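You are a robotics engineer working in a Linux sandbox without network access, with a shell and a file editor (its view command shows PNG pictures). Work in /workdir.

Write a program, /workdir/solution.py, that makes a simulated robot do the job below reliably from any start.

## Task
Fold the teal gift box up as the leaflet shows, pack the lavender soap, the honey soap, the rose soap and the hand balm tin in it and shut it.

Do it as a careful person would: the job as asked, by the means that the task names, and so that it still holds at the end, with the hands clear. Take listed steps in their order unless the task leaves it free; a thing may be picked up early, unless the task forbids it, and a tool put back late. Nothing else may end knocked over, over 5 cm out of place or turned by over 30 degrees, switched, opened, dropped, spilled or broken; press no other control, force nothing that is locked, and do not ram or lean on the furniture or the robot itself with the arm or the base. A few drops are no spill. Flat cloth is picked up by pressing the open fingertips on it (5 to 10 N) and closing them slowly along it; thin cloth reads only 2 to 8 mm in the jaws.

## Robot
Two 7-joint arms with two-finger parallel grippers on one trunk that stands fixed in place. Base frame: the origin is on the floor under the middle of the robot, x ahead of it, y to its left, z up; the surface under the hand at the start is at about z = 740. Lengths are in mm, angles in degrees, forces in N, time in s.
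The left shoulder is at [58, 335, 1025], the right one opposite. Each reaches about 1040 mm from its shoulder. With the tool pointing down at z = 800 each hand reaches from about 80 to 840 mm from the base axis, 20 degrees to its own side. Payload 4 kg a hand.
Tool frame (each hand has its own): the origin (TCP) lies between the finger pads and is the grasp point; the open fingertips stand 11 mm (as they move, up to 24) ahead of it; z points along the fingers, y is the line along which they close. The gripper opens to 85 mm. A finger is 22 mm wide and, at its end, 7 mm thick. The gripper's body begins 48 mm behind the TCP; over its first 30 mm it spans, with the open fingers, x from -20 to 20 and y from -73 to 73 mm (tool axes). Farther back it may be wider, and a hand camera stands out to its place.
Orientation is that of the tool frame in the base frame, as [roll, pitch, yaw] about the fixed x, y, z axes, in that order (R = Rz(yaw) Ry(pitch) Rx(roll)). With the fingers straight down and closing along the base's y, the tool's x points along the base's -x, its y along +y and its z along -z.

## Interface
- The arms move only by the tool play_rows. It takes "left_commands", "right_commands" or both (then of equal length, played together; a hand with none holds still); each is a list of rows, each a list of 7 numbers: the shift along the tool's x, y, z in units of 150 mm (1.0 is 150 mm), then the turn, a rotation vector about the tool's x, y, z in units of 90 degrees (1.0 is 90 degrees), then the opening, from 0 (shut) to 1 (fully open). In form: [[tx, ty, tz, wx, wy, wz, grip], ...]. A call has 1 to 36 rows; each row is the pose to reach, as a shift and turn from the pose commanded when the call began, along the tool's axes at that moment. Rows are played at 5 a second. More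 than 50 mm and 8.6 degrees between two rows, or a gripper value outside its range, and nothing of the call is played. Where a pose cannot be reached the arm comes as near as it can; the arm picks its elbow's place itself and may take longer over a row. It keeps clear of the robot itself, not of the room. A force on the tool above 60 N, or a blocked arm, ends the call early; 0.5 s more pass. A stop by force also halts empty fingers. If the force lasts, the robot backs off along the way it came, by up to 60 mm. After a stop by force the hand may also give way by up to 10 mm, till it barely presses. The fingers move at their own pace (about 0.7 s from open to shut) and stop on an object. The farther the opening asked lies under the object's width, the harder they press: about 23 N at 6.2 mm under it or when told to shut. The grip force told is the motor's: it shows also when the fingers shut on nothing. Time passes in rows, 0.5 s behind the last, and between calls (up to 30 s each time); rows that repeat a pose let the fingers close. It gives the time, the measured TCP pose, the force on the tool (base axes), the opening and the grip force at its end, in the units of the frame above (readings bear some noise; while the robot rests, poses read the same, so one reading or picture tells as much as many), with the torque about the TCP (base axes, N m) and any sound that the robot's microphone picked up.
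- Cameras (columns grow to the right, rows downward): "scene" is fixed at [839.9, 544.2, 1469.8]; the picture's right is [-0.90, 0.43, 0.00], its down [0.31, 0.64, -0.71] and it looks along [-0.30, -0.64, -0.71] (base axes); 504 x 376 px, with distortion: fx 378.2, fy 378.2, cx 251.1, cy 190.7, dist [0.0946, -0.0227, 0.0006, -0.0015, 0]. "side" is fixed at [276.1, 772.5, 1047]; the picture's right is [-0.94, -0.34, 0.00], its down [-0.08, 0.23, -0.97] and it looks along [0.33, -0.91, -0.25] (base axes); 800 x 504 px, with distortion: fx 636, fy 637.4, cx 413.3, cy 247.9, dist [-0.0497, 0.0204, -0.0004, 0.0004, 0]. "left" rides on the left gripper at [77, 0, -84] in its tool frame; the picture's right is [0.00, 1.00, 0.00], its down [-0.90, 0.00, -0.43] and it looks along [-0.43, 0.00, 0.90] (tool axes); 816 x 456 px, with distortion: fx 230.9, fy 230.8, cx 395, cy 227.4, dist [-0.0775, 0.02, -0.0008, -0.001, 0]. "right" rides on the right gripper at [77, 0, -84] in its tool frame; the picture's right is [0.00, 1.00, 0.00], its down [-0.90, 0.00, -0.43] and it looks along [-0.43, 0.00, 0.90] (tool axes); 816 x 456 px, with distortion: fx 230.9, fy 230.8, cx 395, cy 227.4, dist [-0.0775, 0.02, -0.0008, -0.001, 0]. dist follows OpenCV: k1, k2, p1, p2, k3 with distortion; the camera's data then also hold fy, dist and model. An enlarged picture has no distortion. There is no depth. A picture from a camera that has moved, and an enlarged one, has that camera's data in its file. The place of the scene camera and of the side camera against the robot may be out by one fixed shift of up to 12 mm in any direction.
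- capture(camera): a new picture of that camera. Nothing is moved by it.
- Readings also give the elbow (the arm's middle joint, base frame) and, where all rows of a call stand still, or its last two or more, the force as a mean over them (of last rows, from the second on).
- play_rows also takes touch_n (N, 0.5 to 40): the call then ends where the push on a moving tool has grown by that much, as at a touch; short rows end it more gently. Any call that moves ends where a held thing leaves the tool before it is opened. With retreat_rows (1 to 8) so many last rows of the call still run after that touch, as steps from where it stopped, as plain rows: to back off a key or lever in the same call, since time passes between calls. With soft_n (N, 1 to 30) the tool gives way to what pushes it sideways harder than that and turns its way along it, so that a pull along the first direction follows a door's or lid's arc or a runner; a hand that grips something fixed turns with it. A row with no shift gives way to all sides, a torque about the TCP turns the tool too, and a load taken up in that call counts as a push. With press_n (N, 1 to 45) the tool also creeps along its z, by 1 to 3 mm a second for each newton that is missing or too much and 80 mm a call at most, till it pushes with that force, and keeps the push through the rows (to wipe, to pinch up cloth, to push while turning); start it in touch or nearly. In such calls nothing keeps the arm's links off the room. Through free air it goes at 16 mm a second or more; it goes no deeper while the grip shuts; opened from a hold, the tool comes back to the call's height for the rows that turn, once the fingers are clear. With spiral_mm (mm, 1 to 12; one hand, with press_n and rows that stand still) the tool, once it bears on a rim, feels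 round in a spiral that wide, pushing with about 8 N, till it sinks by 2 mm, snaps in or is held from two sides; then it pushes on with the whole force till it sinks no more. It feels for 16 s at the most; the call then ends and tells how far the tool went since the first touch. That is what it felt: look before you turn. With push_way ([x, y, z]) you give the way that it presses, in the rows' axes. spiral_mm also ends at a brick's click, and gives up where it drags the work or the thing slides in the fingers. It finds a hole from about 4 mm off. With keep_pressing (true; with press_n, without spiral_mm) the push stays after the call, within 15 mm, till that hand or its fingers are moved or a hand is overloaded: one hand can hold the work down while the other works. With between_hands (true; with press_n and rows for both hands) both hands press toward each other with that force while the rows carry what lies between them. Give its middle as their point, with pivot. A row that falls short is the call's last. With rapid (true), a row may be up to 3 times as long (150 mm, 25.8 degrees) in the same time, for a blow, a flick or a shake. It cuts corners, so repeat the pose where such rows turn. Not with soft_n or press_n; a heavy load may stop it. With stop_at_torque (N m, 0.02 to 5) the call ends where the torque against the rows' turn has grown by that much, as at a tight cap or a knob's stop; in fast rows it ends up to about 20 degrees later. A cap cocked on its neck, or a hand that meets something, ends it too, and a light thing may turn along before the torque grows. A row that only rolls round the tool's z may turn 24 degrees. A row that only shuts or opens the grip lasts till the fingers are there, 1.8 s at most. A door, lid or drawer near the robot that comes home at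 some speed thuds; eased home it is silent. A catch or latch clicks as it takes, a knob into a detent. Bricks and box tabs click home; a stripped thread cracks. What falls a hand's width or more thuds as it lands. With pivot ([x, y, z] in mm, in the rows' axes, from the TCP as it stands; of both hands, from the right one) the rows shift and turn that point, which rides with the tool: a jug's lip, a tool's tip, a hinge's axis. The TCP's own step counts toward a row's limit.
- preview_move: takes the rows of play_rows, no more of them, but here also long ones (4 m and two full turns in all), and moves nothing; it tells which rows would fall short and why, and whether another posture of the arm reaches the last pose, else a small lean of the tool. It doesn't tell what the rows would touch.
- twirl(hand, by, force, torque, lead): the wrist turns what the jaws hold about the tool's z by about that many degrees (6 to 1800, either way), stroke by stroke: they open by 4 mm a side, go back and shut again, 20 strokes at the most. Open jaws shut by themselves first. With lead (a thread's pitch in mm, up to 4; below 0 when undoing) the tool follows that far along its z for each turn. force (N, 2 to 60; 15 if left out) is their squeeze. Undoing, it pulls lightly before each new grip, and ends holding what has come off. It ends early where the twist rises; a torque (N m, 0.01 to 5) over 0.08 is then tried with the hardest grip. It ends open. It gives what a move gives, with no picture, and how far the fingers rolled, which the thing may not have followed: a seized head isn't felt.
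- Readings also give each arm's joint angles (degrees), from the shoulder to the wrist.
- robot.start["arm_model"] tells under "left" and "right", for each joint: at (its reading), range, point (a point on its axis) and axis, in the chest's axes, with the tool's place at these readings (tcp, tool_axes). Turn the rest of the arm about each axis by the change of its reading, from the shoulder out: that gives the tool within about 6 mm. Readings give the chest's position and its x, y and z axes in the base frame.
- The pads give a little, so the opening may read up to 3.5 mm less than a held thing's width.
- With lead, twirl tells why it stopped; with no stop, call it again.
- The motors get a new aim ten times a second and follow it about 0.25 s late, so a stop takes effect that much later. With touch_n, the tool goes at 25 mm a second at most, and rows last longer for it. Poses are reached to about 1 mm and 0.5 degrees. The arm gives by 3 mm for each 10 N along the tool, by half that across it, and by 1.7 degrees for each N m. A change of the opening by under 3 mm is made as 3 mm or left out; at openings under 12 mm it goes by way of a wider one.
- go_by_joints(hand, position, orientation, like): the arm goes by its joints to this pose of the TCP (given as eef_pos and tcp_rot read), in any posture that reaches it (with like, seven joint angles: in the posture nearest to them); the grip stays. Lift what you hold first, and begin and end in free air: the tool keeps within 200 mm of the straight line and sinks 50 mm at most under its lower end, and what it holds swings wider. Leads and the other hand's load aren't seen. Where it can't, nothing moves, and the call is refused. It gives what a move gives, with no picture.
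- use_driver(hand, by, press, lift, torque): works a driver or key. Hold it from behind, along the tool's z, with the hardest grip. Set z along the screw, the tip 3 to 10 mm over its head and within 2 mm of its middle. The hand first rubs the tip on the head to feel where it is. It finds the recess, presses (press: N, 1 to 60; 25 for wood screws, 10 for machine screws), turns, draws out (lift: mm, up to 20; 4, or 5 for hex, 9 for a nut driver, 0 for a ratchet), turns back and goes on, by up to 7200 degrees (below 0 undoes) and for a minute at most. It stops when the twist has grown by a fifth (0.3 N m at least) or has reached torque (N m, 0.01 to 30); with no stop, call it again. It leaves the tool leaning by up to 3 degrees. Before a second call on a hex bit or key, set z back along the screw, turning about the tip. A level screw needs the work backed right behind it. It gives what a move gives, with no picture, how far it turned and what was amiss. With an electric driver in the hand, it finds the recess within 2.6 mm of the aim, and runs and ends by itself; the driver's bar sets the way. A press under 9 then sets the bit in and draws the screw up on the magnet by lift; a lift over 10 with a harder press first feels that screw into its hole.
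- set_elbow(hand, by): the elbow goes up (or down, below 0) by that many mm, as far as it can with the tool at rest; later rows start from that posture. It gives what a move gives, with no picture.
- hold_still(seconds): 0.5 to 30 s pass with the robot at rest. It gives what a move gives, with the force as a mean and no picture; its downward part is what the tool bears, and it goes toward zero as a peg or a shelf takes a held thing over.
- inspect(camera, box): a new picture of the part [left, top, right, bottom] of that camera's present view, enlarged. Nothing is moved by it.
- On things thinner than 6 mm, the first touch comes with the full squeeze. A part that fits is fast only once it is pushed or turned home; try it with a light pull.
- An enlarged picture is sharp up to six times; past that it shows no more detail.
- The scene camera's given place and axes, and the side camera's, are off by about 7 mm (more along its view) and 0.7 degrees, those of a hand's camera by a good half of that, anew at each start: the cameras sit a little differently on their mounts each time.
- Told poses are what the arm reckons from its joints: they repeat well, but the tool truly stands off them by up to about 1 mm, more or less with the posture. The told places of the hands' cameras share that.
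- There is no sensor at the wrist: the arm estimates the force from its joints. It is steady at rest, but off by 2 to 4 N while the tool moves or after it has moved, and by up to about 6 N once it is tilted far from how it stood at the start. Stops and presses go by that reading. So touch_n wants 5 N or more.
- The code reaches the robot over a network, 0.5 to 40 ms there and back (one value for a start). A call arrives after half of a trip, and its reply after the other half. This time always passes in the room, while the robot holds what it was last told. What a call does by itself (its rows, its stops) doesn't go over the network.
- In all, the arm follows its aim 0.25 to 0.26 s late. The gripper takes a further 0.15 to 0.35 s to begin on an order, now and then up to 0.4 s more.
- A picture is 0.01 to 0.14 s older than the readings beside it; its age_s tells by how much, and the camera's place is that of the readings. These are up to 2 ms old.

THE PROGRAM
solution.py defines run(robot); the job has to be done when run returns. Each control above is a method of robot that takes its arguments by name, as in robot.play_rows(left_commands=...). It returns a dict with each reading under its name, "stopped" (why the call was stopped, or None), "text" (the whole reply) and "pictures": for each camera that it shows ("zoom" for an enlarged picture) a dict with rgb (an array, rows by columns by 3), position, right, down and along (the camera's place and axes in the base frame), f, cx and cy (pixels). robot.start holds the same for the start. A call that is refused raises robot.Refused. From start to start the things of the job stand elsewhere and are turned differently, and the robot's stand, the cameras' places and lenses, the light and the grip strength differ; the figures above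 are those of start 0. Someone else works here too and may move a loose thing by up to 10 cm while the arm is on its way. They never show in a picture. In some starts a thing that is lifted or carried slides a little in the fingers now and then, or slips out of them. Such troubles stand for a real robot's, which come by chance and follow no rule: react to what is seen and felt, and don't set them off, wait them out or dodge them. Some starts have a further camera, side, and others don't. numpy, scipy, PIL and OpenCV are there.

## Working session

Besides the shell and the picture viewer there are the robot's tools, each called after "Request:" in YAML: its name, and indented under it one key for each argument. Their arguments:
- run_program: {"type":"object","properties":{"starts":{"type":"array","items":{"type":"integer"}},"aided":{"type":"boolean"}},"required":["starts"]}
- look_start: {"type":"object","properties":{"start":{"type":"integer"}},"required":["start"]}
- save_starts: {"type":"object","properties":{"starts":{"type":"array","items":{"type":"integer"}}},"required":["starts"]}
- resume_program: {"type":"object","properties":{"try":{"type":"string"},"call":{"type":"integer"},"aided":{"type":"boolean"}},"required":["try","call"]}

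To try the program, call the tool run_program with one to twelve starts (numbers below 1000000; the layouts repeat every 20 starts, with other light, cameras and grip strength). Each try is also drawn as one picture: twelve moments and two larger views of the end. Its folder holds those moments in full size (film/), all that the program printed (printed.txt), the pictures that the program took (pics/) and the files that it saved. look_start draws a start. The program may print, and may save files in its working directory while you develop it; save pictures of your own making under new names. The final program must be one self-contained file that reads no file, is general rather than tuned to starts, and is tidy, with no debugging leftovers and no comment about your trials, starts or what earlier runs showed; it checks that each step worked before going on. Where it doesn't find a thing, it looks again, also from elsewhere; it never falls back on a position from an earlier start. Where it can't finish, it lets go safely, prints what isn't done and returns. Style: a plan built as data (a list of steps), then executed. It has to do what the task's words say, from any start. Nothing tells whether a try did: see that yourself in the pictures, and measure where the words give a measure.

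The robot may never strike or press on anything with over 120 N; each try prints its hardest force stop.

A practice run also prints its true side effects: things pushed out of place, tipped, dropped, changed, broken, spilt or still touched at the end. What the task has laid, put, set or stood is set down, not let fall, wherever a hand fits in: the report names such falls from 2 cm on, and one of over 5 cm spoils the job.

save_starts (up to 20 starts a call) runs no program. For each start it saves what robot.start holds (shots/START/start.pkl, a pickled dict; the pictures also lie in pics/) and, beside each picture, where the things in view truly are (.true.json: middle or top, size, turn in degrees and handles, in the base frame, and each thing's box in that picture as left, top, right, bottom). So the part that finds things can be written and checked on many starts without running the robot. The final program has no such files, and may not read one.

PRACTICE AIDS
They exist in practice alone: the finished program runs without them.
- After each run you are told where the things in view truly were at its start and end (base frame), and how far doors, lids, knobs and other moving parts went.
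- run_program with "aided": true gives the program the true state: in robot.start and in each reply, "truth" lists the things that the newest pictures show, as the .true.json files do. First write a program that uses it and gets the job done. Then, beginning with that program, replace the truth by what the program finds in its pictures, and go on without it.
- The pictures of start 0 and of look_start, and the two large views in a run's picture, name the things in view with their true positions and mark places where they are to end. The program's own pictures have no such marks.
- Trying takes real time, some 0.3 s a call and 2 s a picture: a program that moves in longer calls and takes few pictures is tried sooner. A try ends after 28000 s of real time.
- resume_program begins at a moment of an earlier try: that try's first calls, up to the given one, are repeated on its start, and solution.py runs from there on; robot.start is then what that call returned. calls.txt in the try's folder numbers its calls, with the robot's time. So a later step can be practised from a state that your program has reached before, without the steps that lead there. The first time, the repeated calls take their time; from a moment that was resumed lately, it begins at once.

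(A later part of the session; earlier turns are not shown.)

```bash
cd /workdir; cat src/c_see.py; cat dev/v1.py
```

```text
# ---------------------------------------------------------------- pictures

class View:
    """A picture without its lens distortion, and the place of the camera that took it."""

    def __init__(self, camera, picture, mount=np.zeros(6)):
        self.camera = camera
        self.K = np.array([[picture["f"], 0, picture["cx"]],
                           [0, picture.get("fy", picture["f"]), picture["cy"]], [0, 0, 1]])
        self.told = vec(*picture["position"]), np.array([picture[axis] for axis in ("right", "down", "along")])
        self.remount(mount)
        rgb = np.ascontiguousarray(picture["rgb"], np.uint8)
        self.rgb = cv2.undistort(rgb, self.K, vec(*picture.get("dist", [0] * 5))).astype(np.float32)
        red, green, blue = cv2.split(cv2.GaussianBlur(self.rgb, (0, 0), 0.7))
        bright = np.maximum(red, green)
        self.tint = green - red
        teal = (self.tint > 0.15 * (green + red) + 3) & (blue > red)
        bare = ~teal & (bright > 0.33 * np.percentile(bright, 80))
        self.evidence = teal.astype(np.float32) - bare

    def remount(self, mount):
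        """Corrects the told place by a shift and a turn along the camera's own axes."""
        position, axes = self.told
        self.position = position + mount[:3] @ axes
        self.axes = Rotation.from_rotvec(np.radians(mount[3:])).as_matrix() @ axes

    def depth(self, points):
        return (points - self.position) @ self.axes[2]

    def project(self, points):
        rays = (points - self.position) @ (self.K @ self.axes).T
        return rays[..., :2] / np.maximum(rays[..., 2:], 1.0)

    def on_plane(self, pixels, z):
        """Where the rays of these pixels meet the height z."""
        rays = np.insert(np.asarray(pixels, float), 2, 1, axis=-1) @ np.linalg.inv(self.K).T @ self.axes
        return self.position + rays * (z - self.position[2]) / np.minimum(rays[..., 2:], -0.02)

    def sample(self, image, pixels):
        return cv2.remap(image, pixels.astype(np.float32), None, cv2.INTER_LINEAR)

    def faces(self, box):
        """For each panel the side that is turned to the camera: its flat corners and its present ones."""
        folds, eye = box.folds(), box.local(self.position)
        for name, panel in PANELS.items():
            R, t = folds[name]
            flat = np.insert(panel.outline, 2, CARD * ((eye - t) @ R[:, 2] > CARD / 2), axis=1)
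            yield name, flat, box.at(flat @ R.T + t)

    def draw(self, box, scale=1.0):
        """The pixels that the box would cover."""
        mask = np.zeros([int(n * scale) for n in self.tint.shape], np.uint8)
        folds = box.folds()
        shapes = [corners for _, _, corners in self.faces(box)]
        for name, panel in PANELS.items():
            if box.angles[name] > 5:
                ends = panel.outline[abs((panel.outline - panel.hinge[:2]) @ panel.outward[:2]) < 0.1]
                flat = np.insert(ends, 2, 0, axis=1)
                own, parent = (flat @ folds[n][0].T + folds[n][1] for n in (name, panel.parent))
                shapes.append(box.at(np.vstack([own, parent[::-1]])))
        for corners in shapes:
            corners = self._in_front(corners)
            if len(corners) > 2:
                pixels = (self.project(corners) + 0.5) * scale - 0.5
                cv2.fillPoly(mask, [np.round(pixels * 8).astype(np.int32)], 1, shift=3)
        return mask

    def _in_front(self, corners):
        depth = self.depth(corners) - 15
        if depth.min() > 0:
            return corners
        kept = []
        for a, b, da, db in zip(corners, np.roll(corners, -1, 0), depth, np.roll(depth, -1)):
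            kept += [a] * int(da > 0) + ([a + (b - a) * da / (da - db)] if da * db < 0 else [])
        return np.array(kept)


def match_outline(view, box, window):
    """Points on the box's outline as it would look, each with the edge of teal that lies nearest in the picture."""
    names, flat, points, ahead = [], [], [], []
    for name, corners, placed in view.faces(box):
        for a, b, pa, pb in zip(corners, np.roll(corners, -1, 0), placed, np.roll(placed, -1, 0)):
            count = int(np.linalg.norm(b - a) / 4)
            for t in (np.arange(1, count) / count if count > 2 else []):
                names.append(name)
                flat.append(a + t * (b - a))
                points.append(pa + t * (pb - pa))
                ahead.append(pa + (t + 0.01) * (pb - pa))
    names, flat, points = np.array(names), np.array(flat), np.array(points)
    pixels = view.project(points)
    normals = (view.project(np.array(ahead)) - pixels)[:, ::-1] * [1, -1]
    normals /= np.linalg.norm(normals, axis=1, keepdims=True) + 1e-9
    covered = view.sample(view.draw(box).astype(np.float32),
                          pixels[:, None] + normals[:, None] * vec(-5, -2.5, 2.5, 5)[:, None])
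    normals *= np.where(covered[:, 1] > covered[:, 2], 1, -1)[:, None]
    on_outline = abs(covered @ vec(1, 1, -1, -1)) > 1.7

    offsets = np.arange(-window - 3, window + 3.1, 0.5)
    lines = pixels[:, None] + normals[:, None] * offsets[:, None]
    tint, evidence = view.sample(view.tint, lines), view.sample(view.evidence, lines)
    drop = np.maximum(tint[:, :-2] - tint[:, 2:], 0)
    is_edge = (evidence[:, :-12] > 0.5) & (evidence[:, 12:] < -0.5)
    strength = drop[:, 5:-5] * is_edge * np.exp(-(offsets[6:-6] / window) ** 2)
    around = strength.argmax(axis=1)[:, None] + np.arange(1, 10)
    weights = np.take_along_axis(drop, around, axis=1) ** 2 + 1e-9
    found = (weights * offsets[1:-1][around]).sum(axis=1) / weights.sum(axis=1)
    keep = on_outline & (strength.max(axis=1) > 0) & (view.depth(points) > 30)
    return names[keep], flat[keep], normals[keep], (pixels + normals * found[:, None])[keep]


def outline_errors(view, box, folds, match):
    names, flat, normals, seen = match
    points = np.zeros_like(flat)
    for name in set(names):
        points[names == name] = flat[names == name] @ folds[name][0].T + folds[name][1]
    return ((view.project(box.at(points)) - seen) * normals).sum(axis=1)


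def fit_outline(views, build, spreads, windows):
    """Finds the unknowns, expected near zero within `spreads`, with which build(unknowns) fits the pictures."""
    unknowns, errors = np.zeros(len(spreads)), np.zeros(0)
    for window in windows:
        box = build(unknowns)
        matches = [match_outline(view, box, window) for view in views]

        def measure(values):
            trial = build(values)
            folds = trial.folds()
            return np.concatenate([outline_errors(v, trial, folds, m) for v, m in zip(views, matches)])

        errors = measure(unknowns)
        slopes = np.column_stack([(measure(unknowns + step) - errors) / 0.01 for step in np.eye(len(spreads)) * 0.01])
        change = np.zeros(len(spreads))
        for _ in range(6):
            weights = 0.25 / (1 + ((errors + slopes @ change) / (window / 4)) ** 2)
            normal = slopes.T @ (slopes * weights[:, None]) + np.diag(spreads ** -2.0)
            change = -np.linalg.solve(normal, slopes.T @ (errors * weights) + unknowns / spreads ** 2)
        unknowns, errors = unknowns + change, errors + slopes @ change
    return unknowns, np.sqrt(np.diag(np.linalg.inv(normal))), errors


def agreement(views, box):
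    """How much teal the box would explain, less the bare table that it would hide, in pixels."""
    return sum(4.0 * (view.draw(box, 0.5) * view.evidence[::2, ::2][:len(view.tint) // 2, :view.tint.shape[1] // 2]).sum()
               for view in views)


def table_grid(middle, half, step):
    x, y = np.meshgrid(*[np.arange(-h, h + 1, step) for h in half], indexing="ij")
    return middle + np.stack([x, y, 0 * x], axis=-1)


def search_box(views, box, reach, turns):
    """The best place for the box within `reach` of the given one, among the given turns."""
    step, size = 5.0, 320
    wide = table_grid(box.centre + UP * CARD, (size + reach, size + reach), step)
    narrow = table_grid(box.centre + UP * CARD, (size, size), step)
    best = (-np.inf, box)
    seen = [view.sample(view.evidence, view.project(wide)) for view in views]
    for turned in turns:
        trial = box.moved(turned=turned)
        if max(box.angles.values()) < 1:
            above = trial.local(narrow)[..., :2].astype(np.float32)
            shapes = [cv2.remap(FLAT_SHAPE, above + 320, None, cv2.INTER_LINEAR)] * len(views)
        else:
            shapes = [view.sample(view.draw(trial).astype(np.float32), view.project(narrow)) for view in views]
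        scores = sum(cv2.matchTemplate(a, b, cv2.TM_CCORR) for a, b in zip(seen, shapes))
        if scores.max() > best[0]:
            shift = vec(*np.unravel_index(scores.argmax(), scores.shape)) * step - reach
            best = (scores.max(), trial.moved(vec(*shift, 0)))
    return best[1]


def flat_shape():
    shape = np.zeros((640, 640), np.float32)
    for panel in PANELS.values():
        cv2.fillPoly(shape, [np.round(panel.outline + 320).astype(np.int32)], 1.0)
    return shape


FLAT_SHAPE = flat_shape()


import sys,time,pickle,json,glob
exec(''.join(open(f'/workdir/src/{n}.py').read() for n in('a_base','b_box','c_see')))
def truth(s):
    T={}
    for f in glob.glob(f'/workdir/shots/{s}/pics/*.true.json'):
        for t in json.load(open(f))['things']: T[t['name']]=t
    return T
def overlay(view,box,window=4):
    im=view.rgb[...,::-1].astype('u1').copy()
    im[view.evidence==0]=(im[view.evidence==0]*0.5+[60,0,60]).astype('u1')
    cs,_=cv2.findContours(view.draw(box),cv2.RETR_LIST,cv2.CHAIN_APPROX_NONE); cv2.drawContours(im,cs,-1,(0,0,255),1)
    for p in match_outline(view,box,window)[3]: cv2.circle(im,(int(round(p[0])),int(round(p[1]))),1,(0,255,255),-1)
    return im
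if __name__=='__main__':
  for s in range(20):
    st=pickle.load(open(f'/workdir/shots/{s}/start.pkl','rb')); T=truth(s)['teal gift box']; t0=time.time()
    V=[View(c,st['pictures'][c]) for c in('left','right','scene')]
    b=search_box(V,Box((550,0,740),0),400,np.arange(0,360,4)); t1=time.time()
    out=f"{s} coarse {np.round(b.centre[:2]-T['centre'][:2])} {wrap(b.yaw-T['yaw'])}"
    def build(u):
        for i,v in enumerate(V): v.remount(u[3+6*i:9+6*i])
        return b.moved(vec(u[0],u[1],0),u[2])
    sp=vec(20,20,5,*([4]*3+[.4]*3)*2,*[10]*3,*[.7]*3)
    u,sd,e=fit_outline(V,build,sp,(14,8,4,3,2)); f=build(u)
    print(out,'fit',np.round(f.centre[:2]-T['centre'][:2],1),round(wrap(f.yaw-T['yaw']),1),len(e),'mad',np.round(np.median(abs(e)),2),np.round(u[3:15],1),round(t1-t0,1),round(time.time()-t1,1))
```

```bash
cd /workdir; cat dev/core.py dev/dbg.py
```

```text
import cv2
import numpy as np
from scipy.optimize import least_squares
from scipy.spatial.transform import Rotation

HANDS = ("left", "right")
SIDE = {"left": 1, "right": -1}
UP = np.array([0.0, 0.0, 1.0])
DOWN = np.diag([-1.0, 1.0, -1.0])


class Trouble(Exception):
    """A step did not do what it should."""


def vec(*values):
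    return np.array(values, float)


def unit(v):
    return np.asarray(v, float) / np.linalg.norm(v)


def turn(axis, degrees):
    return Rotation.from_rotvec(unit(axis) * np.radians(degrees)).as_matrix()


def sin(degrees):
    return np.sin(np.radians(degrees))


def cos(degrees):
    return np.cos(np.radians(degrees))


def heading(v):
    return np.degrees(np.arctan2(v[1], v[0]))


def wrap(degrees, period=360.0):
    return (degrees + period / 2) % period - period / 2


def tool_axes(along, camera_side):
    """Tool frame whose fingers point along `along`, with its camera toward `camera_side`."""
    z = unit(along)
    x = unit(camera_side - z * (z @ camera_side))
    return np.column_stack([x, np.cross(z, x), z])


def finger_reach(opening):
    """How far the fingertips stand ahead of the TCP at this opening."""
    return float(np.interp(opening, [0, 10, 20, 30, 40, 50, 60, 70, 80, 85],
                           [24.2, 24.6, 24.5, 23.8, 22.6, 21.1, 19.0, 16.3, 12.9, 10.9]))


class Pose:
    """A place of the TCP, the tool's axes and an opening."""

    def __init__(self, p, R, opening):
        self.p, self.R, self.opening = np.array(p, float), R, float(opening)

    def shifted(self, by):
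        return Pose(self.p + by, self.R, self.opening)

    def opened(self, opening):
        return Pose(self.p, self.R, opening)

    @property
    def tip(self):
        return self.p + self.R[:, 2] * finger_reach(self.opening)


def tip_pose(tip, R, opening):
    """The pose that puts the point between the fingertips at `tip`."""
    return Pose(tip - R[:, 2] * finger_reach(opening), R, opening)


def lean_and_yaw(hand, R):
    """Split the tool's axes into a lean from the vertical and a yaw within the wrist's range."""
    axis = np.cross(-UP, R[:, 2])
    size = np.linalg.norm(axis)
    lean = axis / max(size, 1e-9) * np.arctan2(size, -R[2, 2])
    upright = Rotation.from_rotvec(-lean).as_matrix() @ R
    middle = 115.0 * SIDE[hand]
    return lean, middle + wrap(heading(-upright[:, 0]) - middle)


def between(hand, a, b, mm=35.0, degrees=7.0):
    """Rows from pose a (left out) to pose b."""
    (lean_a, yaw_a), (lean_b, yaw_b) = lean_and_yaw(hand, a.R), lean_and_yaw(hand, b.R)
    swing = abs(yaw_b - yaw_a) + np.degrees(np.linalg.norm(lean_b - lean_a))
    n = int(max(1, np.ceil(np.linalg.norm(b.p - a.p) / mm - 1e-6), np.ceil(swing / degrees)))
    rows = []
    for t in np.arange(1, n + 1) / n:
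        lean = Rotation.from_rotvec(lean_a + t * (lean_b - lean_a)).as_matrix()
        R = lean @ turn(UP, yaw_a + t * (yaw_b - yaw_a)) @ DOWN
        rows.append(Pose(a.p + t * (b.p - a.p), R, b.opening))
    return rows


class Arms:
    """Moves both hands to poses given in the base frame."""

    def __init__(self, robot):
        self.robot = robot
        self.reading = robot.start
        self.aim = {h: self.measured(h) for h in HANDS}
        self.fell_short = False

    def measured(self, hand):
        R = Rotation.from_euler("xyz", self.reading[hand + "_tcp_rot"], degrees=True).as_matrix()
        return Pose(self.reading[hand + "_eef_pos"], R, np.clip(self.reading[hand + "_grip_width"], 0, 85))

    def force(self, hand):
        return np.array(self.reading[hand + "_wrist_force"], float)

    def sync(self, hand):
        self.aim[hand] = self.measured(hand).opened(self.aim[hand].opening)

    def play(self, paths, **options):
        """Plays rows for one or both hands; True if they all ran to their end."""
        count = max(map(len, paths.values()))
        paths = {h: rows + rows[-1:] * (count - len(rows)) for h, rows in paths.items()}
        for first in range(0, count, 36):
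            part = {h: rows[first:first + 36] for h, rows in paths.items()}
            commands = {h + "_commands": [self._row(h, pose) for pose in rows] for h, rows in part.items()}
            self.reading = self.robot.play_rows(**commands, **options)
            self.fell_short = any("out of reach" in key for key in self.reading)
            ended = bool(self.reading["stopped"]) or self.fell_short
            LOG(self, part, options)
            for h, rows in part.items():
                self.aim[h] = rows[-1]
                if ended or "press_n" in options:
                    self.sync(h)
            if ended:
                return False
        return True

    def _row(self, hand, pose):
        start = self.aim[hand]
        shift = start.R.T @ (pose.p - start.p) / 150.0
        spin = Rotation.from_matrix(start.R.T @ pose.R).as_rotvec() / (np.pi / 2)
        return [float(v) for v in (*shift, *spin, np.clip(pose.opening / 85.0, 0, 1))]

    def path(self, hand, poses, mm=35.0, degrees=7.0):
        rows, last = [], self.aim[hand]
        for pose in poses:
            rows += between(hand, last, pose, mm, degrees)
            last = pose
        return rows

    def move(self, hand, *poses, mm=35.0, degrees=7.0, **options):
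        return self.play({hand: self.path(hand, poses, mm, degrees)}, **options)

    def go(self, hand, *poses, mm=35.0):
        """A move through free air, which has to arrive."""
        if not self.move(hand, *poses, mm=mm):
            raise Trouble("the %s hand did not get through" % hand)
        if np.linalg.norm(self.measured(hand).p - poses[-1].p) > 1.2:
            self.sync(hand)
            self.move(hand, poses[-1])

    def grip(self, hand, opening):
        self.move(hand, self.aim[hand].opened(opening))
        return self.reading[hand + "_grip_width"]

    def touch(self, hand, by, newtons=6.0, mm=1.5):
        """Goes on by this shift until the tool meets something; True if it did."""
        self.move(hand, self.aim[hand].shifted(by), mm=mm, touch_n=newtons)
        return bool(self.reading["stopped"])

    def press(self, hand, way, newtons, rows, **options):
        way = [float(v) for v in self.aim[hand].R.T @ unit(way)]
        return self.play({hand: rows}, press_n=newtons, push_way=way, **options)
import pickle as _pk
VERBOSE=[True]; HIDE=['inner wall','front wall','wall top',' ear']
def LOG(arms,part,options):
    r=arms.reading
    s=f"  t={r['t']}"
    for k in HANDS:
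        if k in part or VERBOSE[0]=='both' or abs(r[k+'_wrist_force'][2])>6:
            s+=f" {k[0].upper() if k in part else k[0]}{r[k+'_eef_pos']} F{r[k+'_wrist_force']} w{r[k+'_grip_width']:.0f}".replace(', ',' ')
    odd=False
    for l in r['text'].split('\n'):
        if not l.startswith(('chest','left_','right_','t:')) and 'joints allow' not in l:
            if 'changed by as much as was asked' in l: s+=' |touch'
            else: s+=' | '+l[:200]; odd=True
    if VERBOSE[0] or odd: print(s)
def _save(name,pic):
    cv2.imwrite(name+'.png',pic['rgb'][...,::-1]); _pk.dump(pic,open(name+'.pkl','wb'))
def _proj(pic,P):
    d=np.asarray(P,float)-pic['position']; z=d@pic['along']; x=d@pic['right']/z; y=d@pic['down']/z
    k1,k2,p1,p2,k3=pic['dist']; r2=x*x+y*y; f=1+k1*r2+k2*r2*r2
    return pic['cx']+pic['f']*x*f,pic['cy']+pic.get('fy',pic['f'])*y*f
_N=[0]; _CAM={}; TRUTH={}
def _truth(r):
    for t in r.get('truth',[]): TRUTH[t['name'].replace('teal gift box ','')]=t
    return {t['name'][14:]:t['now'] for t in r.get('truth',[]) if 'now' in t and abs(t['now'])>0.5 and not any(k in t['name'] for k in HIDE)}
def snap(robot,P,mm=330,tag='',cams=('side',)):
    for cam in cams:
        if cam not in _CAM: _CAM[cam]=robot.start['pictures'].get(cam) or robot.capture(camera=cam)['pictures'][cam]
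        pic=_CAM[cam]
        u,v=_proj(pic,P); H,W=pic['rgb'].shape[:2]
        w=min(W,mm*pic['f']/np.linalg.norm(np.asarray(P)-pic['position'])); h=w*H/W
        u=np.clip(u,w/2,W-w/2); v=np.clip(v,h/2,H-h/2)
        r=robot.inspect(camera=cam,box=[int(u-w/2),int(v-h/2),int(u+w/2),int(v+h/2)])
        name='z%02d_%s'%(_N[0],tag); _N[0]+=1
        cv2.imwrite(name+'.png',r['pictures']['zoom']['rgb'][...,::-1])
        a=_truth(r); b=TRUTH.get('teal gift box',{})
        print(name,a,b.get('centre'),b.get('yaw'),b.get('tilt'))
def true_box():
    b=TRUTH['teal gift box']; yaw=b['yaw']
    return np.array(b['centre'][:2]+[740.]),yaw
```

```bash
cd /workdir; cat dev/fr.py dev/t3.py; cat dev/m.py dev/p.sh
```

```text
class Frame:
    def __init__(s,c,yaw):
        s.c=np.array(c,float); s.B=turn(UP,yaw); s.yaw=yaw
    def at(s,*p): return s.c+s.B@vec(*p)
    def way(s,*p): return s.B@vec(*p)
    def loc(s,p): return s.B.T@(p-s.c)
    def pose(s,tip,cam,opening=0,lean=(0,0)):
        return tip_pose(s.at(*tip),tool_axes(s.way(-np.tan(np.radians(lean[0])),-np.tan(np.radians(lean[1])),-1),s.way(*cam,0)),opening)
class Job:
    def __init__(s,robot):
        s.robot=robot; s.a=Arms(robot); _truth(robot.start); s.F=None
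    def look(s,tag,at=(0,0,10),mm=420,cams=('side',)):
        snap(s.robot,s.F.at(*at) if s.F else [520,-40,750],mm,tag,cams); s.F=Frame(*true_box())
    def wrist(s,h,tag):
        r=s.robot.capture(camera=h); _save('z%02d_%s'%(_N[0],tag),r['pictures'][h]); _N[0]+=1
        _pk.dump(r.get('truth'),open('z%02d_%s.truth'%(_N[0]-1,tag),'wb'))
    def up(s,h,z):
        a=s.a; p=a.aim[h]; return p.shifted(UP*max(0,740+z-p.tip[2]))
    def hold(s,h,xy,lean,n=35,opening=50):
        a,F=s.a,s.F; sg=np.sign(lean)
        P=lambda z: F.pose((*xy,z),(0,-sg),opening,(0,lean))
        a.go(h,s.up(h,110),P(110),P(14))
        a.touch(h,-UP*20)
        a.press(h,-UP,n,[a.aim[h]]*6,keep_pressing=True)
    def flip(s,h,hinge,out,L,over,tag,n=12,dwell=3):
        a,F=s.a,s.F
        hinge=vec(*hinge,0); out=vec(*out,0)
        P=lambda r,z: s.F.pose(hinge+out*(r+11)+UP*z,out[:2])
        a.go(h,s.up(h,90),P(L+7,90),P(L+7,7))
        a.touch(h,-UP*9,5,1)
        way=F.way(*-out)
        st=a.aim[h]
        arc=lambda t: way*L*(1-cos(t))+UP*L*sin(t)
        a.press(h,way,n,[st]*7+[st.shifted(arc(t)) for t in np.arange(3,45.1,3)])
        s.look(tag+'_lift',hinge)
        st=a.aim[h]
        a.move(h,*[st.shifted(arc(t)-arc(45)) for t in (50,55)],mm=6)
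        hh=L*sin(55)
        def Q(t,r): return P(r*cos(t)+1.4*sin(t),1.4+r*sin(t)-1.4*cos(t))
        a.move(h,P(1.4,hh),*[Q(t,np.interp(t,[90,125],[hh,0.75*L])) for t in np.linspace(95,over,int((over-95)/6)+2)],mm=6)
        s.robot.hold_still(seconds=dwell)
        s.look(tag+'_over',hinge)
        a.move(h,a.aim[h].shifted(UP*12),P(-5,L+12),P(15,L+25),mm=10)
        s.look(tag+'_free',hinge)
    def against(s,q,n,cam,lean=(0,0),opening=0,finger=None):
        """pose whose finger touches the plane through q with normal n (box frame)"""
        R=s.F.pose((0,0,0),cam,opening,lean).R; M=s.F.B.T@R
        if finger is None:
            V=np.array([(x,y*w,-z) for x in(-11,11) for y in(-1,1) for w,z in((7,0),(13.5,7))]); c=vec(0,0,0)
        else:
            sg=np.sign(M[:,1]@finger)
            V=np.array([(x,sg*w,-z) for x in(-11,11) for w,z in((-3.5,0),(3.5,0),(10,7))]); c=vec(0,sg*(opening/2+3.5),0)
        d=(-(V@M.T)@n).max()
        return s.F.pose(q+n*d-M@c,cam,opening,lean)
    def ear(s,h,sx,sy,over,tag,dwell=3,r=42,z=9,lean=14,cam=None):
        a=s.a
        def P(t,z=z,gap=0,r=r):
            d=vec(-sx*sin(t),sy*cos(t),0); n=vec(sx*cos(t),sy*sin(t),0)
            return s.against(vec(101.5*sx,63*sy,z)+d*r+n*(1.4+gap),n,cam or (sx,0),lean*n[:2])
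        a.go(h,s.up(h,75),P(-25,75,8),P(-25,z,8))
        a.move(h,*[P(t) for t in np.linspace(-20,45,8)],mm=12)
        s.look(tag+'_45',(101*sx,63*sy,20))
        a.move(h,*[P(t) for t in np.linspace(55,over,10)],mm=12)
        s.robot.hold_still(seconds=dwell)
        s.look(tag+'_over',(101*sx,63*sy,20))
        a.move(h,*[P(t) for t in np.linspace(over,65,7)[1:]],P(65,75),mm=15)
        s.look(tag+'_free',(101*sx,63*sy,20))
    @staticmethod
    def chain(t1,t2,r):
        d=lambda t: vec(0,-cos(t),sin(t)); t=t1+2*t2
        n=vec(0,-sin(t),-cos(t))
        return vec(0,-66.5,1.4)+48*d(t1)+7*d(t1+t2)+r*d(t)+1.4*n,n
    def front(s,h,n=12):
        a,F=s.a,s.F; C=(0,-110,30)
        P=lambda y,z: s.F.pose((0,y-11,z),(0,-1))
        a.go(h,s.up(h,90),P(-174,90),P(-174,7))
        a.touch(h,-UP*9,5,1)
        st=a.aim[h]; e0=s.chain(0,0,45)[0]
        arc=lambda t: F.B@(s.chain(0,t/2,45)[0]-e0)
        a.press(h,F.way(0,1,0),n,[st]*7+[st.shifted(arc(t)) for t in np.arange(3,45.1,3)])
        s.look('front_lift',C)
        st=a.aim[h]
        a.move(h,*[st.shifted(arc(t)-arc(45)) for t in (50,55)],mm=6)
        Q=lambda t1,t2,r: P(*s.chain(t1,t2,r)[0][1:])
        a.move(h,Q(0,45,31),mm=6)
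        s.look('front_90',C)
        a.move(h,*[Q(t,45,31) for t in np.arange(6,48.1,6)],mm=8)
        s.look('front_45',C)
        a.move(h,*[Q(t,45,31) for t in np.arange(54,90.1,6)],mm=8)
        s.robot.hold_still(seconds=3)
        s.look('front_up',C)
        a.move(h,*[Q(t,t2,31) for t,t2 in zip(np.linspace(85,45,6),np.linspace(42,18,6))],P(-130,90),mm=12)
        s.look('front_free',C)
    def tuck(s,h,X=0):
        a=s.a; C=(0,-70,30)
        d=lambda t: vec(0,-cos(t),sin(t))
        def Q(t1,t2,t3,r,gap=0):
            t=t1+t2+t3; n=vec(0,-sin(t),-cos(t))
            q=vec(X,-66.5,1.4)+48*d(t1)+7*d(t1+t2)+r*d(t)+(1.4+gap)*n
            return s.against(q,n,(-1,0),(0,0),60,vec(0,1,0))
        p0=Q(45,30,4,28,10)
        a.go(h,s.up(h,110),p0.shifted(UP*40),p0)
        a.move(h,*[Q(t,35,4,28) for t in np.arange(50,90.1,5)],mm=8)
        s.look('tuck_up',C)
        a.move(h,*[Q(90,t,4,28) for t in np.arange(42,86.1,7.3)],mm=8)
        s.look('tuck_flat',C)
        def T(phi):
            r=np.interp(phi,[0,45,90],[26,28,38]); gap=np.interp(phi,[0,10,30],[26,22,0])
            yi=-59.5+r*cos(phi)+1.4*sin(phi); z=49.4-r*sin(phi)+1.4*cos(phi); yo=-68-gap
            return s.F.pose((X,(yi+yo)/2,z),(-1,0),yi-yo)
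        for lo,hi in ((0,30),(30,55),(55,75),(75,90)):
            a.move(h,*[T(p) for p in np.arange(lo+5,hi+.1,5) for k in (0,1)],mm=8)
            s.look('tuck_%d'%hi,C); s.wrist('left','w')
        a.grip(h,0)
        s.look('tuck_shut',C)
        a.grip(h,40)
        s.look('tuck_open',C); s.wrist('left','w')
    def lidpt(s,tb,tl,r,gap=0,X=0):
        d=lambda t: vec(0,cos(t),sin(t)); t=tb+tl; n=vec(0,sin(t),-cos(t))
        return vec(X,66.5,1.4)+48*d(tb)+r*d(t)+(1.4+gap)*n,n
    def backwall(s,h):
        a=s.a; C=(0,130,70); d=lambda t: vec(0,cos(t),sin(t))
        def G(tb,o,back=0):
            tl=np.interp(tb,[0,15],[0,10]); t=np.interp(tb,[0,55],[92,122])
            q=vec(0,66.5,1.4)+48*d(tb)+123*d(tb+tl)+(16+back)*d(t)
            return s.F.pose(q,(-1,0),o,(0,90-t))
        a.go(h,s.up(h,90),G(0,36,60),G(0,36))
        a.grip(h,0)
        s.look('pinch',C)
        a.move(h,*[G(t,0) for t in np.arange(2.5,50.1,2.5)],mm=10)
        s.robot.hold_still(seconds=2)
        s.look('lifted',C)
        a.move(h,*[G(t,0) for t in np.arange(45,27,-3)],mm=12)
        a.grip(h,40)
        a.move(h,G(27,40,45))
        s.look('let',C)
        def R(t):
            q=vec(0,66.5,1.4)+150*d(t)
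            lam=np.interp(t,[40,90],[50,20])
            return s.against(q+1.4*vec(0,sin(t),-cos(t)),vec(0,sin(t),-cos(t)),(0,-1),(0,lam))
        p=R(12)
        a.go(h,s.F.pose((0,300,130),(0,-1),0,(0,50)),p.shifted(s.F.way(0,60,0)),p)
        s.look('under',C)
        a.move(h,*[R(t) for t in np.arange(15,60.1,3)],mm=10)
        s.look('ramp60',C)
        a.move(h,*[R(t) for t in np.arange(63,99.1,3)],mm=10)
        s.robot.hold_still(seconds=3)
        s.look('ramp99',C)
        a.move(h,*[R(t) for t in np.arange(93,40,-6)],mm=20)
        s.look('backfree',C)
    def release(s,h):
        a=s.a; o=a.aim[h].opening
        a.move(h,a.aim[h].shifted(UP*25).opened(o+10 if o>0 else 0),mm=8); a.sync(h)
    def hold2(s,h,tip,lean,n,cam=(-1,0)):
        a=s.a; P=lambda dz: s.F.pose(vec(*tip)+UP*dz,cam,0,lean)
        a.go(h,s.up(h,110),P(110-tip[2]),P(10))
        a.touch(h,-UP*16); a.press(h,-UP,n,[a.aim[h]]*5,keep_pressing=True)
    def shut(s,h,g):
        a=s.a; C=(0,0,60)
        def R(tb,tl,gap=0,r=90):
            q,n=s.lidpt(tb,tl,r,gap)
            return s.against(q,n,(0,-1),(0,np.interp(tb+tl,[50,90,150],[50,25,10])))
        p=R(40,0,15)
        a.go(h,p)
        a.move(h,*[R(t,8) for t in np.arange(40,88.1,4)],mm=12)
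        a.move(h,*[R(88,t) for t in np.arange(12,45.1,4)],mm=12)
        s.look('shut45',C)
        s.release(g); a.go(g,s.up(g,80),s.F.pose((0,-200,120),(-1,0)))
        s.look('away',C)
        for lo,hi in((45,65),(65,75),(75,85),(85,93)):
            a.move(h,*[R(88,t) for t in np.arange(lo+2,hi+.1,2)],mm=12)
            s.look('shut%d'%hi,C)
        a.press(h,-UP,10,[a.aim[h]]*8)
        s.look('pressed',C)
        s.robot.hold_still(seconds=5)
        a.move(h,a.aim[h].shifted(UP*15),mm=2)
        s.look('let',C)
        a.move(h,a.aim[h].shifted(UP*100),mm=10)
        s.robot.hold_still(seconds=5)
        s.look('free',C)
def backwall(s,h):
    a=s.a; C=(0,130,70); d=lambda t: vec(0,cos(t),sin(t))
    def G(tb,o,back=0):
        tl=np.interp(tb,[0,15],[0,9]); t=tb+tl
        q=vec(96,66.5,1.4)+48*d(tb)+76*d(t)+15*d(t+90)+back*d(t+62)
        return s.F.pose(q,(0,-1),o,(0,28-t))
    a.go(h,s.up(h,90),G(0,56,70),G(0,56))
    a.grip(h,0)
    s.look('pinch',C)
    a.move(h,*[G(t,0) for t in np.arange(2.5,42.6,2.5)],mm=10)
    s.robot.hold_still(seconds=2)
    s.look('lifted',C)
    a.move(h,*[G(t,0) for t in np.arange(38,19,-3)],mm=12)
    a.grip(h,56)
    a.move(h,G(20,56,55))
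    s.look('let',C)
    def R(t):
        q=vec(0,66.5,1.4)+150*d(t)
        lam=np.interp(t,[40,90],[50,30])
        return s.against(q+1.4*vec(0,sin(t),-cos(t)),vec(0,sin(t),-cos(t)),(0,-1),(0,lam))
    p=R(9)
    a.go(h,s.F.pose((0,300,150),(0,-1),0,(0,50)),p.shifted(s.F.way(0,60,0)),p)
    s.look('under',C)
    a.move(h,*[R(t) for t in np.arange(12,99.1,3)],mm=10)
    s.robot.hold_still(seconds=3)
    s.look('ramp99',C)
    a.move(h,*[R(t) for t in np.arange(93,34,-6)],mm=20)
    s.look('backfree',C)
def shut(s,h,g):
    a=s.a; C=(0,0,60); lam=28; d=lambda t: vec(0,cos(t),sin(t))
    s.release(g)
    P=lambda dz: s.F.pose((0,-58-11*cos(lam),50.8+10*np.tan(np.radians(lam))-11*sin(lam)+dz),(0,-1),0,(0,-lam))
    a.go(g,s.up(g,110),P(50),P(8))
    a.touch(g,-UP*14); a.press(g,-UP,20,[a.aim[g]]*5,keep_pressing=True)
    s.look('hold',C); F=s.F
    def R(tb,tl,gap=0):
        s.F=F
        if tl<=55:
            q,n=s.lidpt(tb,tl,np.interp(tb+tl,[60,100],[102,74]),gap)
            return s.against(q,n,(-1,0),(0,45),85,vec(0,-1,0))
        heel=vec(0,68.5,32); q,n=s.lidpt(90,tl,0)
        l=np.degrees(np.arcsin((q-heel)@n/85))+90-tl
        return F.pose(heel+42.5*d(180-l),(-1,0),85,(0,l))
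    def K(tl,f,r=32,gap=0):
        t=90+tl+f; n=d(t-90)
        q=vec(0,66.5,49.4)+123*d(90+tl)+r*d(t)+(1.4+gap)*n
        return F.pose(q+11*vec(0,-cos(lam),-sin(lam)),(0,-1),0,(0,-lam))
    a.go(h,R(40,0,15).shifted(F.way(0,50,0)),R(40,0,15))
    a.move(h,*[R(t,6) for t in np.arange(38,88.1,5)],mm=12)
    a.move(h,*[R(90,t) for t in np.arange(10,50.1,4)],mm=12)
    s.look('shut50',C)
    a.move(g,a.aim[g].shifted(F.way(0,-14,10)),a.aim[g].shifted(F.way(0,-50,20)),mm=8); a.sync(g)
    a.move(h,*[R(90,t) for t in np.arange(52,60.1,2)],mm=12)
    s.look('shut60',C)
    a.go(g,K(60,45,gap=10).shifted(F.way(0,-30,0)),K(60,45,gap=10))
    a.move(g,*[K(60,f) for f in np.arange(50,110.1,6)],mm=8)
    s.look('flapin',C); s.wrist(g,'w'); s.wrist(h,'w')
    for lo,hi in ((60,70),(70,78)):
        ts=np.arange(lo+1,hi+.1,1)
        a.play({h:[R(90,t) for t in ts],g:[K(t,np.interp(t,[60,72,78],[110,110,104]),r=np.interp(t,[60,64,78],[32,32,13])) for t in ts]})
        s.look('down%d'%hi,C)
    a.move(g,a.aim[g].shifted(F.way(0,-15,4)),a.aim[g].shifted(F.way(0,-100,30)),mm=8); a.sync(g)
    s.look('away',C)
    a.move(h,*[R(90,t) for t in np.arange(80,93.1,1)],mm=12)
    s.robot.hold_still(seconds=5)
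    s.look('shut93',C)
    a.move(h,a.aim[h].shifted(F.way(0,6,10)),mm=2)
    s.look('let',C)
    a.move(h,a.aim[h].shifted(F.way(0,50,100)),mm=10)
    s.look('free',C)
    s.robot.hold_still(seconds=30)
    s.look('later',C); s.wrist(g,'w')
def run(robot):
    J=Job(robot); a=J.a; a.aim['right'].opening=50; a.aim['left'].opening=0
    HIDE.append(' side'); VERBOSE[0]=False
    J.look('s'); look=J.look
    J.look=lambda tag,*k: None if tag.endswith(('_lift','_over')) or tag in('pinch','lifted','let','under','ramp99') else look(tag,*k)
    J.flip('left',(-97,195),(-1,0),40,160,'nearwing',dwell=5)
    J.flip('left',(45,237.5),(0,1),40,100,'flap',dwell=1)
    J.flip('left',(97,195),(1,0),40,152,'farwing',dwell=5)
    a.go('left',J.up('left',100),J.F.pose((0,280,120),(0,-1),0))
    J.release('right'); J.hold2('right',(0,0,3),(0,-15),22)
    J.look('hold')
    backwall(J,'left'); J.look=look; VERBOSE[0]=True
    shut(J,'left','right')
import sys,glob,os,cv2,numpy as np
# usage: m.py cols pattern... (latest run) ; env RUN overrides
run=os.environ.get('RUN')
run=sorted(glob.glob('/workdir/runs/'+(run or '')+'*'))[-1]
cols=int(sys.argv[1]); fs=[]
for p in sys.argv[2:]: fs+=sorted(glob.glob(f'{run}/{p}.png'))
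w=int(os.environ.get('W',min(800,1800//cols))); h=w*5//8
ims=[]
for f in fs:
    im=cv2.imread(f); s=min(w/im.shape[1],h/im.shape[0]); im=cv2.resize(im,None,fx=s,fy=s,interpolation=cv2.INTER_AREA)
    im=(255*(im/255.)**float(os.environ.get('G',0.8))).astype('u1')
    o=np.zeros((h,w,3),'u1'); o[:im.shape[0],:im.shape[1]]=im[:h,:w]
    cv2.putText(o,os.path.basename(f)[:-4],(4,18),0,.6,(0,0,255),2); ims.append(o)
while len(ims)%cols: ims.append(ims[0]*0)
cv2.imwrite('/workdir/v.png',np.vstack([np.hstack(ims[i:i+cols]) for i in range(0,len(ims),cols)]))
print(run,len(fs))
#!/bin/bash
# print latest run, dropping named hinges: p.sh 'regex' [head lines]
r=$(ls -d /workdir/runs/${RUN}* | tail -1)
cut -c1-330 $r/printed.txt | sed -E "s/'($1)': -?[0-9.]*,? ?//g" | head -${2:-200}
```

View /workdir/start0/pics/000_scene.png

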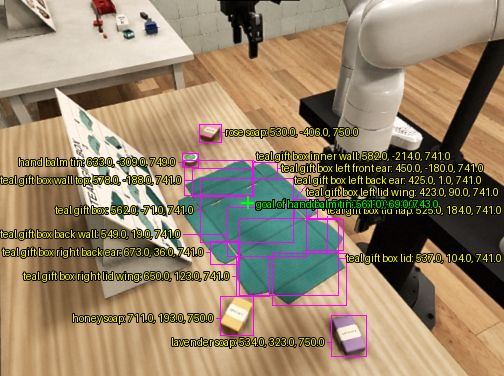

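View /workdir/start0/pics/000_left.png

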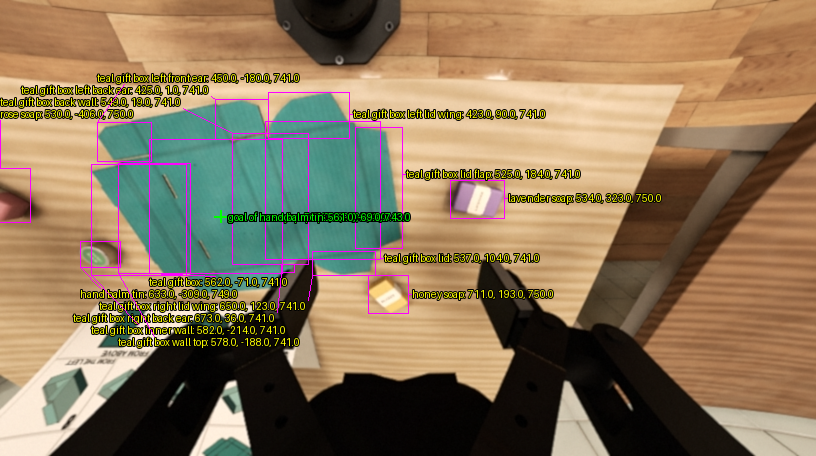

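```bash
cd /workdir; ls runs; ls shots/0/pics; cat shots/0/pics/*scene*.true.json | head -c 5000; cat dev/ortho_starts.py; cat dev/t1.py
```

```text
002_start0
003_start0
004_start0
005_start0
006_start0
007_start0
008_start0
009_start0
010_start0
011_start0
012_start0
013_start0
014_start0
015_start0
016_start0
017_start0
018_start0
019_start0
020_start0
021_start0
022_start0
023_start0
024_start0
025_start0
026_start0
027_start0
028_start0
029_start0
030_start0
031_start0
032_start0
000_left.json
000_left.png
000_left.true.json
000_right.json
000_right.png
000_right.true.json
000_scene.json
000_scene.png
000_scene.true.json
000_side.json
000_side.png
000_side.true.json
{"time_s": 0.0, "things": [{"name": "teal gift box", "centre": [562.0, -71.0, 741.0], "size": [203.0, 133.0, 3.0], "yaw": 8.0, "tilt": 0, "foot_top_z": [740.0, 743.0], "box": [200, 178, 293, 242]}, {"name": "lavender soap", "centre": [534.0, 323.0, 750.0], "size": [66.0, 42.0, 20.0], "yaw": 78.0, "tilt": 0, "foot_top_z": [740.0, 760.0], "box": [331, 315, 366, 356]}, {"name": "teal gift box inside", "top": [561.0, -69.0, 743.0], "size": [176.0, 96.0], "yaw": 8.0}, {"name": "honey soap", "centre": [711.0, 193.0, 750.0], "size": [66.0, 42.0, 20.0], "yaw": 38.0, "tilt": 0, "foot_top_z": [740.0, 760.0], "box": [220, 296, 253, 335]}, {"name": "rose soap", "centre": [530.0, -406.0, 750.0], "size": [66.0, 42.0, 20.0], "yaw": -140.0, "tilt": 0, "foot_top_z": [740.0, 760.0], "box": [199, 124, 221, 142]}, {"name": "hand balm tin", "centre": [633.0, -309.0, 749.0], "size": [43.0, 43.0, 19.0], "yaw": 16.0, "tilt": 0, "foot_top_z": [740.0, 759.0], "box": [182, 153, 198, 167]}, {"name": "teal gift box lid flap", "centre": [525.0, 184.0, 741.0], "handles": [[524.0, 196.0, 741.0]], "moves": "turns", "axis": [0.99, 0.14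, 0.0], "pivot": [528.0, 164.0, 741.0], "now": 0.0, "shut_open": [90.0, 0.0], "box": [272, 253, 346, 305]}, {"name": "teal gift box lid", "centre": [537.0, 104.0, 741.0], "moves": "turns", "axis": [0.99, 0.14, 0.0], "pivot": [546.0, 43.0, 741.0], "now": -0.0, "shut_open": [90.0, 0.0], "box": [239, 218, 338, 295]}, {"name": "teal gift box left lid wing", "centre": [423.0, 90.0, 741.0], "handles": [[407.0, 100.0, 741.0]], "moves": "turns", "axis": [-0.14, 0.99, 0.0], "pivot": [441.0, 90.0, 741.0], "now": 0.0, "shut_open": [90.0, 0.0], "box": [306, 219, 343, 250]}, {"name": "teal gift box right lid wing", "centre": [650.0, 123.0, 741.0], "handles": [[663.0, 136.0, 741.0]], "moves": "turns", "axis": [0.14, -0.99, 0.0], "pivot": [633.0, 117.0, 741.0], "now": 0.0, "shut_open": [90.0, 0.0], "box": [236, 256, 269, 296]}, {"name": "teal gift box back wall", "centre": [549.0, 19.0, 741.0], "moves": "turns", "axis": [0.99, 0.14, 0.0], "pivot": [552.0, -5.0, 741.0], "now": -0.0, "shut_open": [90.0, 0.0], "box": [227, 207, 306, 256]}, {"name": "teal gift box left back ear", "centre": [425.0, 1.0, 741.0], "handles": [[431.0, 23.0, 741.0]], "moves": "turns", "axis": [0.99, 0.14, 0.0], "pivot": [428.0, -26.0, 741.0], "now": 0.0, "shut_open": [90.0, 0.0], "box": [294, 199, 317, 218]}, {"name": "teal gift box left front ear", "centre": [450.0, -180.0, 741.0], "handles": [[463.0, -201.0, 741.0]], "moves": "turns", "axis": [-0.99, -0.14, 0.0], "pivot": [446.0, -151.0, 741.0], "now": -0.0, "shut_open": [90.0, 0.0], "box": [253, 162, 277, 178]}, {"name": "teal gift box right back ear", "centre": [673.0, 36.0, 741.0], "handles": [[666.0, 56.0, 741.0]], "moves": "turns", "axis": [0.99, 0.14, 0.0], "pivot": [678.0, 10.0, 741.0], "now": 0.0, "shut_open": [90.0, 0.0], "box": [210, 241, 238, 264]},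 {"name": "teal gift box inner wall", "centre": [582.0, -214.0, 741.0], "handles": [[584.0, -230.0, 741.0]], "moves": "turns", "axis": [-0.99, -0.14, 0.0], "pivot": [579.0, -191.0, 741.0], "now": -0.0, "shut_open": [90.0, 0.0], "box": [184, 160, 252, 195]}, {"name": "teal gift box wall top", "centre": [578.0, -188.0, 741.0], "moves": "turns", "axis": [-0.99, -0.14, 0.0], "pivot": [578.0, -184.0, 741.0], "now": -0.0, "shut_open": [90.0, 0.0], "box": [192, 168, 253, 196]}]}import sys; sys.path.insert(0,'dev')
from lib0 import *
import json,glob
S=0.36
x,y=np.meshgrid(np.arange(1000,50,-1/S),np.arange(620,-620,-1/S),indexing='ij')
P=np.stack([x,y,0*x+741],-1)
ims=[]
for i in range(20):
    d=pickle.load(open(f'shots/{i}/start.pkl','rb'))
    out=np.zeros(x.shape+(3,),'u1'); best=np.full(x.shape,1e9)
    for c in ('left','right'):
        p=d['pictures'][c]; uv=project(p,P).astype('f4'); dd=P-p['position']
        im=cv2.remap(p['rgb'],uv[...,0],uv[...,1],cv2.INTER_LINEAR)
        dist=np.abs(dd[...,1])+1000*(im.max(-1)<35); ok=(dd@p['along']>50)&(uv[...,0]>0)&(uv[...,0]<815)&(uv[...,1]>0)&(uv[...,1]<455)&(dist<best)
        out[ok]=im[ok]; best[ok]=dist[ok]
    out=np.ascontiguousarray(out[...,::-1])
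    for X in range(200,1000,100): cv2.line(out,(0,int((1000-X)*S)),(2000,int((1000-X)*S)),(255,255,255) if X!=500 else (0,0,255),1) if X in(300,500,700) else 0
    cv2.line(out,(int(620*S),0),(int(620*S),999),(0,0,255))
    cv2.putText(out,str(i),(5,25),0,.9,(0,0,255),2); ims.append(out)
    for f in glob.glob(f'shots/{i}/pics/*.true.json'):
        l=[t for t in json.load(open(f))['things'] if t['name']=='leaflet']
        if l: print(i,l[0]); break
cv2.imwrite('v.png',np.vstack([np.hstack(ims[r*4:r*4+4]) for r in range(5)]))
class Frame:
    def __init__(s,c,yaw):
        s.c=np.array(c,float); s.B=turn(UP,yaw)
    def at(s,*p): return s.c+s.B@vec(*p)
    def way(s,*p): return s.B@vec(*p)
    def pose(s,tip,cam,opening=0,lean=(0,0)):
        return tip_pose(s.at(*tip),tool_axes(s.way(-np.tan(np.radians(lean[0])),-np.tan(np.radians(lean[1])),-1),s.way(*cam,0)),opening)

def hold(a,F,h,xy,lean,n=35,opening=50):
    s=np.sign(lean)
    P=lambda z: F.pose((*xy,z),(0,-s),opening,(0,lean))
    a.go(h,Pose(vec(*a.aim[h].p[:2],max(a.aim[h].p[2],880)),a.aim[h].R,a.aim[h].opening),P(120),P(16))
    a.touch(h,-UP*20)
    a.press(h,-UP,n,[a.aim[h]]*6,keep_pressing=True)

def flip(robot,a,F,h,holder,hinge,out,L,cam,over,tag):
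    hinge=vec(*hinge,0); out=vec(*out,0)
    P=lambda r,z: F.pose(hinge+out*(r+11)+UP*z,cam)
    a.go(h,P(L+7,110),P(L+7,8))
    a.touch(h,-UP*9,5,1)
    way=F.way(*-out)
    st=a.aim[h]
    a.press(h,way,16,[st]*7+[st.shifted(UP*z) for z in np.arange(2,0.68*L,2)])
    snap(robot,F.at(*hinge),tag=tag+'_lift')
    a.move(h,a.aim[h].shifted(-way*12-UP*6),P(L+3,3),mm=8)
    snap(robot,F.at(*hinge),tag=tag+'_rel')
    st=a.aim[h]
    a.press(h,way,9,[st]*5+[st.shifted(UP*z) for z in np.arange(2.5,0.52*L,2.5)])
    snap(robot,F.at(*hinge),tag=tag+'_lift2')
    F.c=true_box()[0]
    hh=0.68*L
    a.move(h,P(5,hh+1.4),mm=4)
    for o in over:
        u=(-hh*cos(o)-1.4)/sin(o)
        a.move(h,P(-u,hh+1.4),mm=3)
        snap(robot,F.at(*hinge),tag=tag+'_over%d'%o)
        a.move(h,P(15,hh+1.4),mm=5)
        snap(robot,F.at(*hinge),tag=tag+'_free')
    a.move(h,P(20,110))

def run(robot):
    a=Arms(robot); _truth(robot.start)
    F=Frame([562,-71,740],7.9)
    a.go('right',Pose([450,-300,950],DOWN,0))
    a.go('left',F.pose((0,30,120),(0,-1),85),F.pose((0,30,10),(0,-1),85))
    a.touch('left',-UP*15)
    G=Frame([500,-40,740],0)
    z=a.aim['left'].p[2]
    end=G.pose((0,30,0),(0,-1),85); end.p[2]=z
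    a.press('left',-UP,10,[a.aim['left']]*3+between('left',a.aim['left'],end,6,1.5))
    a.move('left',a.aim['left'].shifted(UP*40))
    snap(robot,G.c,600,'drag')
    F=Frame(*true_box())
    hold(a,F,'left',(0,35),30)
    snap(robot,F.c,400,'hold'); F=Frame(*true_box())
    flip(robot,a,F,'right','left',(101.5,-25),(1,0),48,(-1,0),(100,110,120),'far')
    F=Frame(*true_box())
    flip(robot,a,F,'right','left',(-101.5,-25),(-1,0),48,(-1,0),(115,125),'near')
    robot.hold_still(seconds=20)
    snap(robot,F.c,400,'end')
```

```bash
cd /workdir; python dev/ortho_starts.py; python - <<'E'
import json,glob
for s in range(20):
    T={}
    for f in glob.glob(f'/workdir/shots/{s}/pics/*.true.json'):
        for t in json.load(open(f))['things']: T[t['name']]=t
    print(s,[ (n.split()[0][:3],int(T[n]['centre'][0]),int(T[n]['centre'][1]),int(T[n]['yaw'])) if n in T else None for n in ('teal gift box','lavender soap','honey soap','rose soap','hand balm tin')],[k for k in T if 'teal' not in k and 'soap' not in k and 'tin' not in k])
E
```

```text
0 [('tea', 562, -71, 8), ('lav', 534, 323, 78), ('hon', 711, 193, 38), ('ros', 530, -406, -140), ('han', 633, -309, 16)] []
1 [('tea', 619, -96, 6), ('lav', 465, 315, -11), ('hon', 742, 319, -150), ('ros', 586, -377, -81), ('han', 787, -363, 134)] []
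2 [('tea', 500, -7, -51), ('lav', 454, 336, 87), ('hon', 561, 257, -161), ('ros', 458, -249, 154), ('han', 660, -359, 13)] []
3 [('tea', 383, 221, -158), ('lav', 601, 455, 30), ('hon', 317, 418, 149), ('ros', 695, -134, 6), ('han', 486, -169, 22)] []
4 [('tea', 538, 34, -23), ('lav', 438, 329, -137), ('hon', 677, 379, -11), ('ros', 469, -200, 95), ('han', 611, -381, -115)] []
5 [('tea', 537, 22, 28), ('lav', 437, 441, 144), ('hon', 665, 243, -100), ('ros', 428, -259, 57), ('han', 596, -339, -122)] []
6 [('tea', 429, -27, -11), ('lav', 302, 227, -72), ('hon', 542, 274, 23), ('ros', 351, -457, -2), ('han', 280, -267, 70)] []
7 [('tea', 512, 55, -15), ('lav', 395, 343, 36), ('hon', 514, 407, -170), ('ros', 529, -238, -13), ('han', 614, -308, -78)] []
8 [('tea', 567, -88, 4), ('lav', 494, 234, 130), ('hon', 584, 230, -128), ('ros', 629, -374, -26), ('han', 519, -356, -15)] []
9 [('tea', 527, -136, -3), ('lav', 489, 262, 142), ('hon', 648, 228, 114), ('ros', 442, -360, -58), ('han', 780, -364, 29)] []
10 [('tea', 523, -77, 37), ('lav', 647, 265, 173), ('hon', 526, 297, 158), ('ros', 592, -441, -148), ('han', 535, -345, -91)] []
11 [('tea', 475, -38, -8), ('lav', 614, 245, 155), ('hon', 389, 302, -169), ('ros', 671, -442, -81), ('han', 582, -352, -134)] []
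12 [('tea', 561, 47, -37), ('lav', 407, 320, 152), ('hon', 521, 372, 141), ('ros', 448, -347, 158), ('han', 571, -295, -21)] []
13 [('tea', 495, 46, 10), ('lav', 506, 527, -81), ('hon', 448, 419, -7), ('ros', 607, -203, -88), ('han', 490, -190, -120)] []
14 [('tea', 543, -25, -152), ('lav', 460, 347, 74), ('hon', 599, 211, 55), ('ros', 466, -416, 85), ('han', 671, -437, 138)] []
15 [('tea', 610, 14, 24), ('lav', 501, 346, -5), ('hon', 631, 357, 121), ('ros', 670, -286, 56), ('han', 540, -270, 128)] []
16 [('tea', 549, -119, -38), ('lav', 465, 185, 31), ('hon', 757, 285, 80), ('ros', 634, -410, 106), ('han', 774, -456, 140)] []
17 [('tea', 546, -70, 17), ('lav', 590, 228, 111), ('hon', 492, 371, -87), ('ros', 371, -356, 130), ('han', 546, -320, -60)] []
18 [('tea', 526, -11, -41), ('lav', 556, 408, 63), ('hon', 383, 352, -72), ('ros', 456, -384, -79), ('han', 494, -291, -136)] []
19 [('tea', 503, 40, -100), ('lav', 729, 345, -58), ('hon', 642, 313, 173), ('ros', 557, -161, -67), ('han', 607, -330, -123)] []
```

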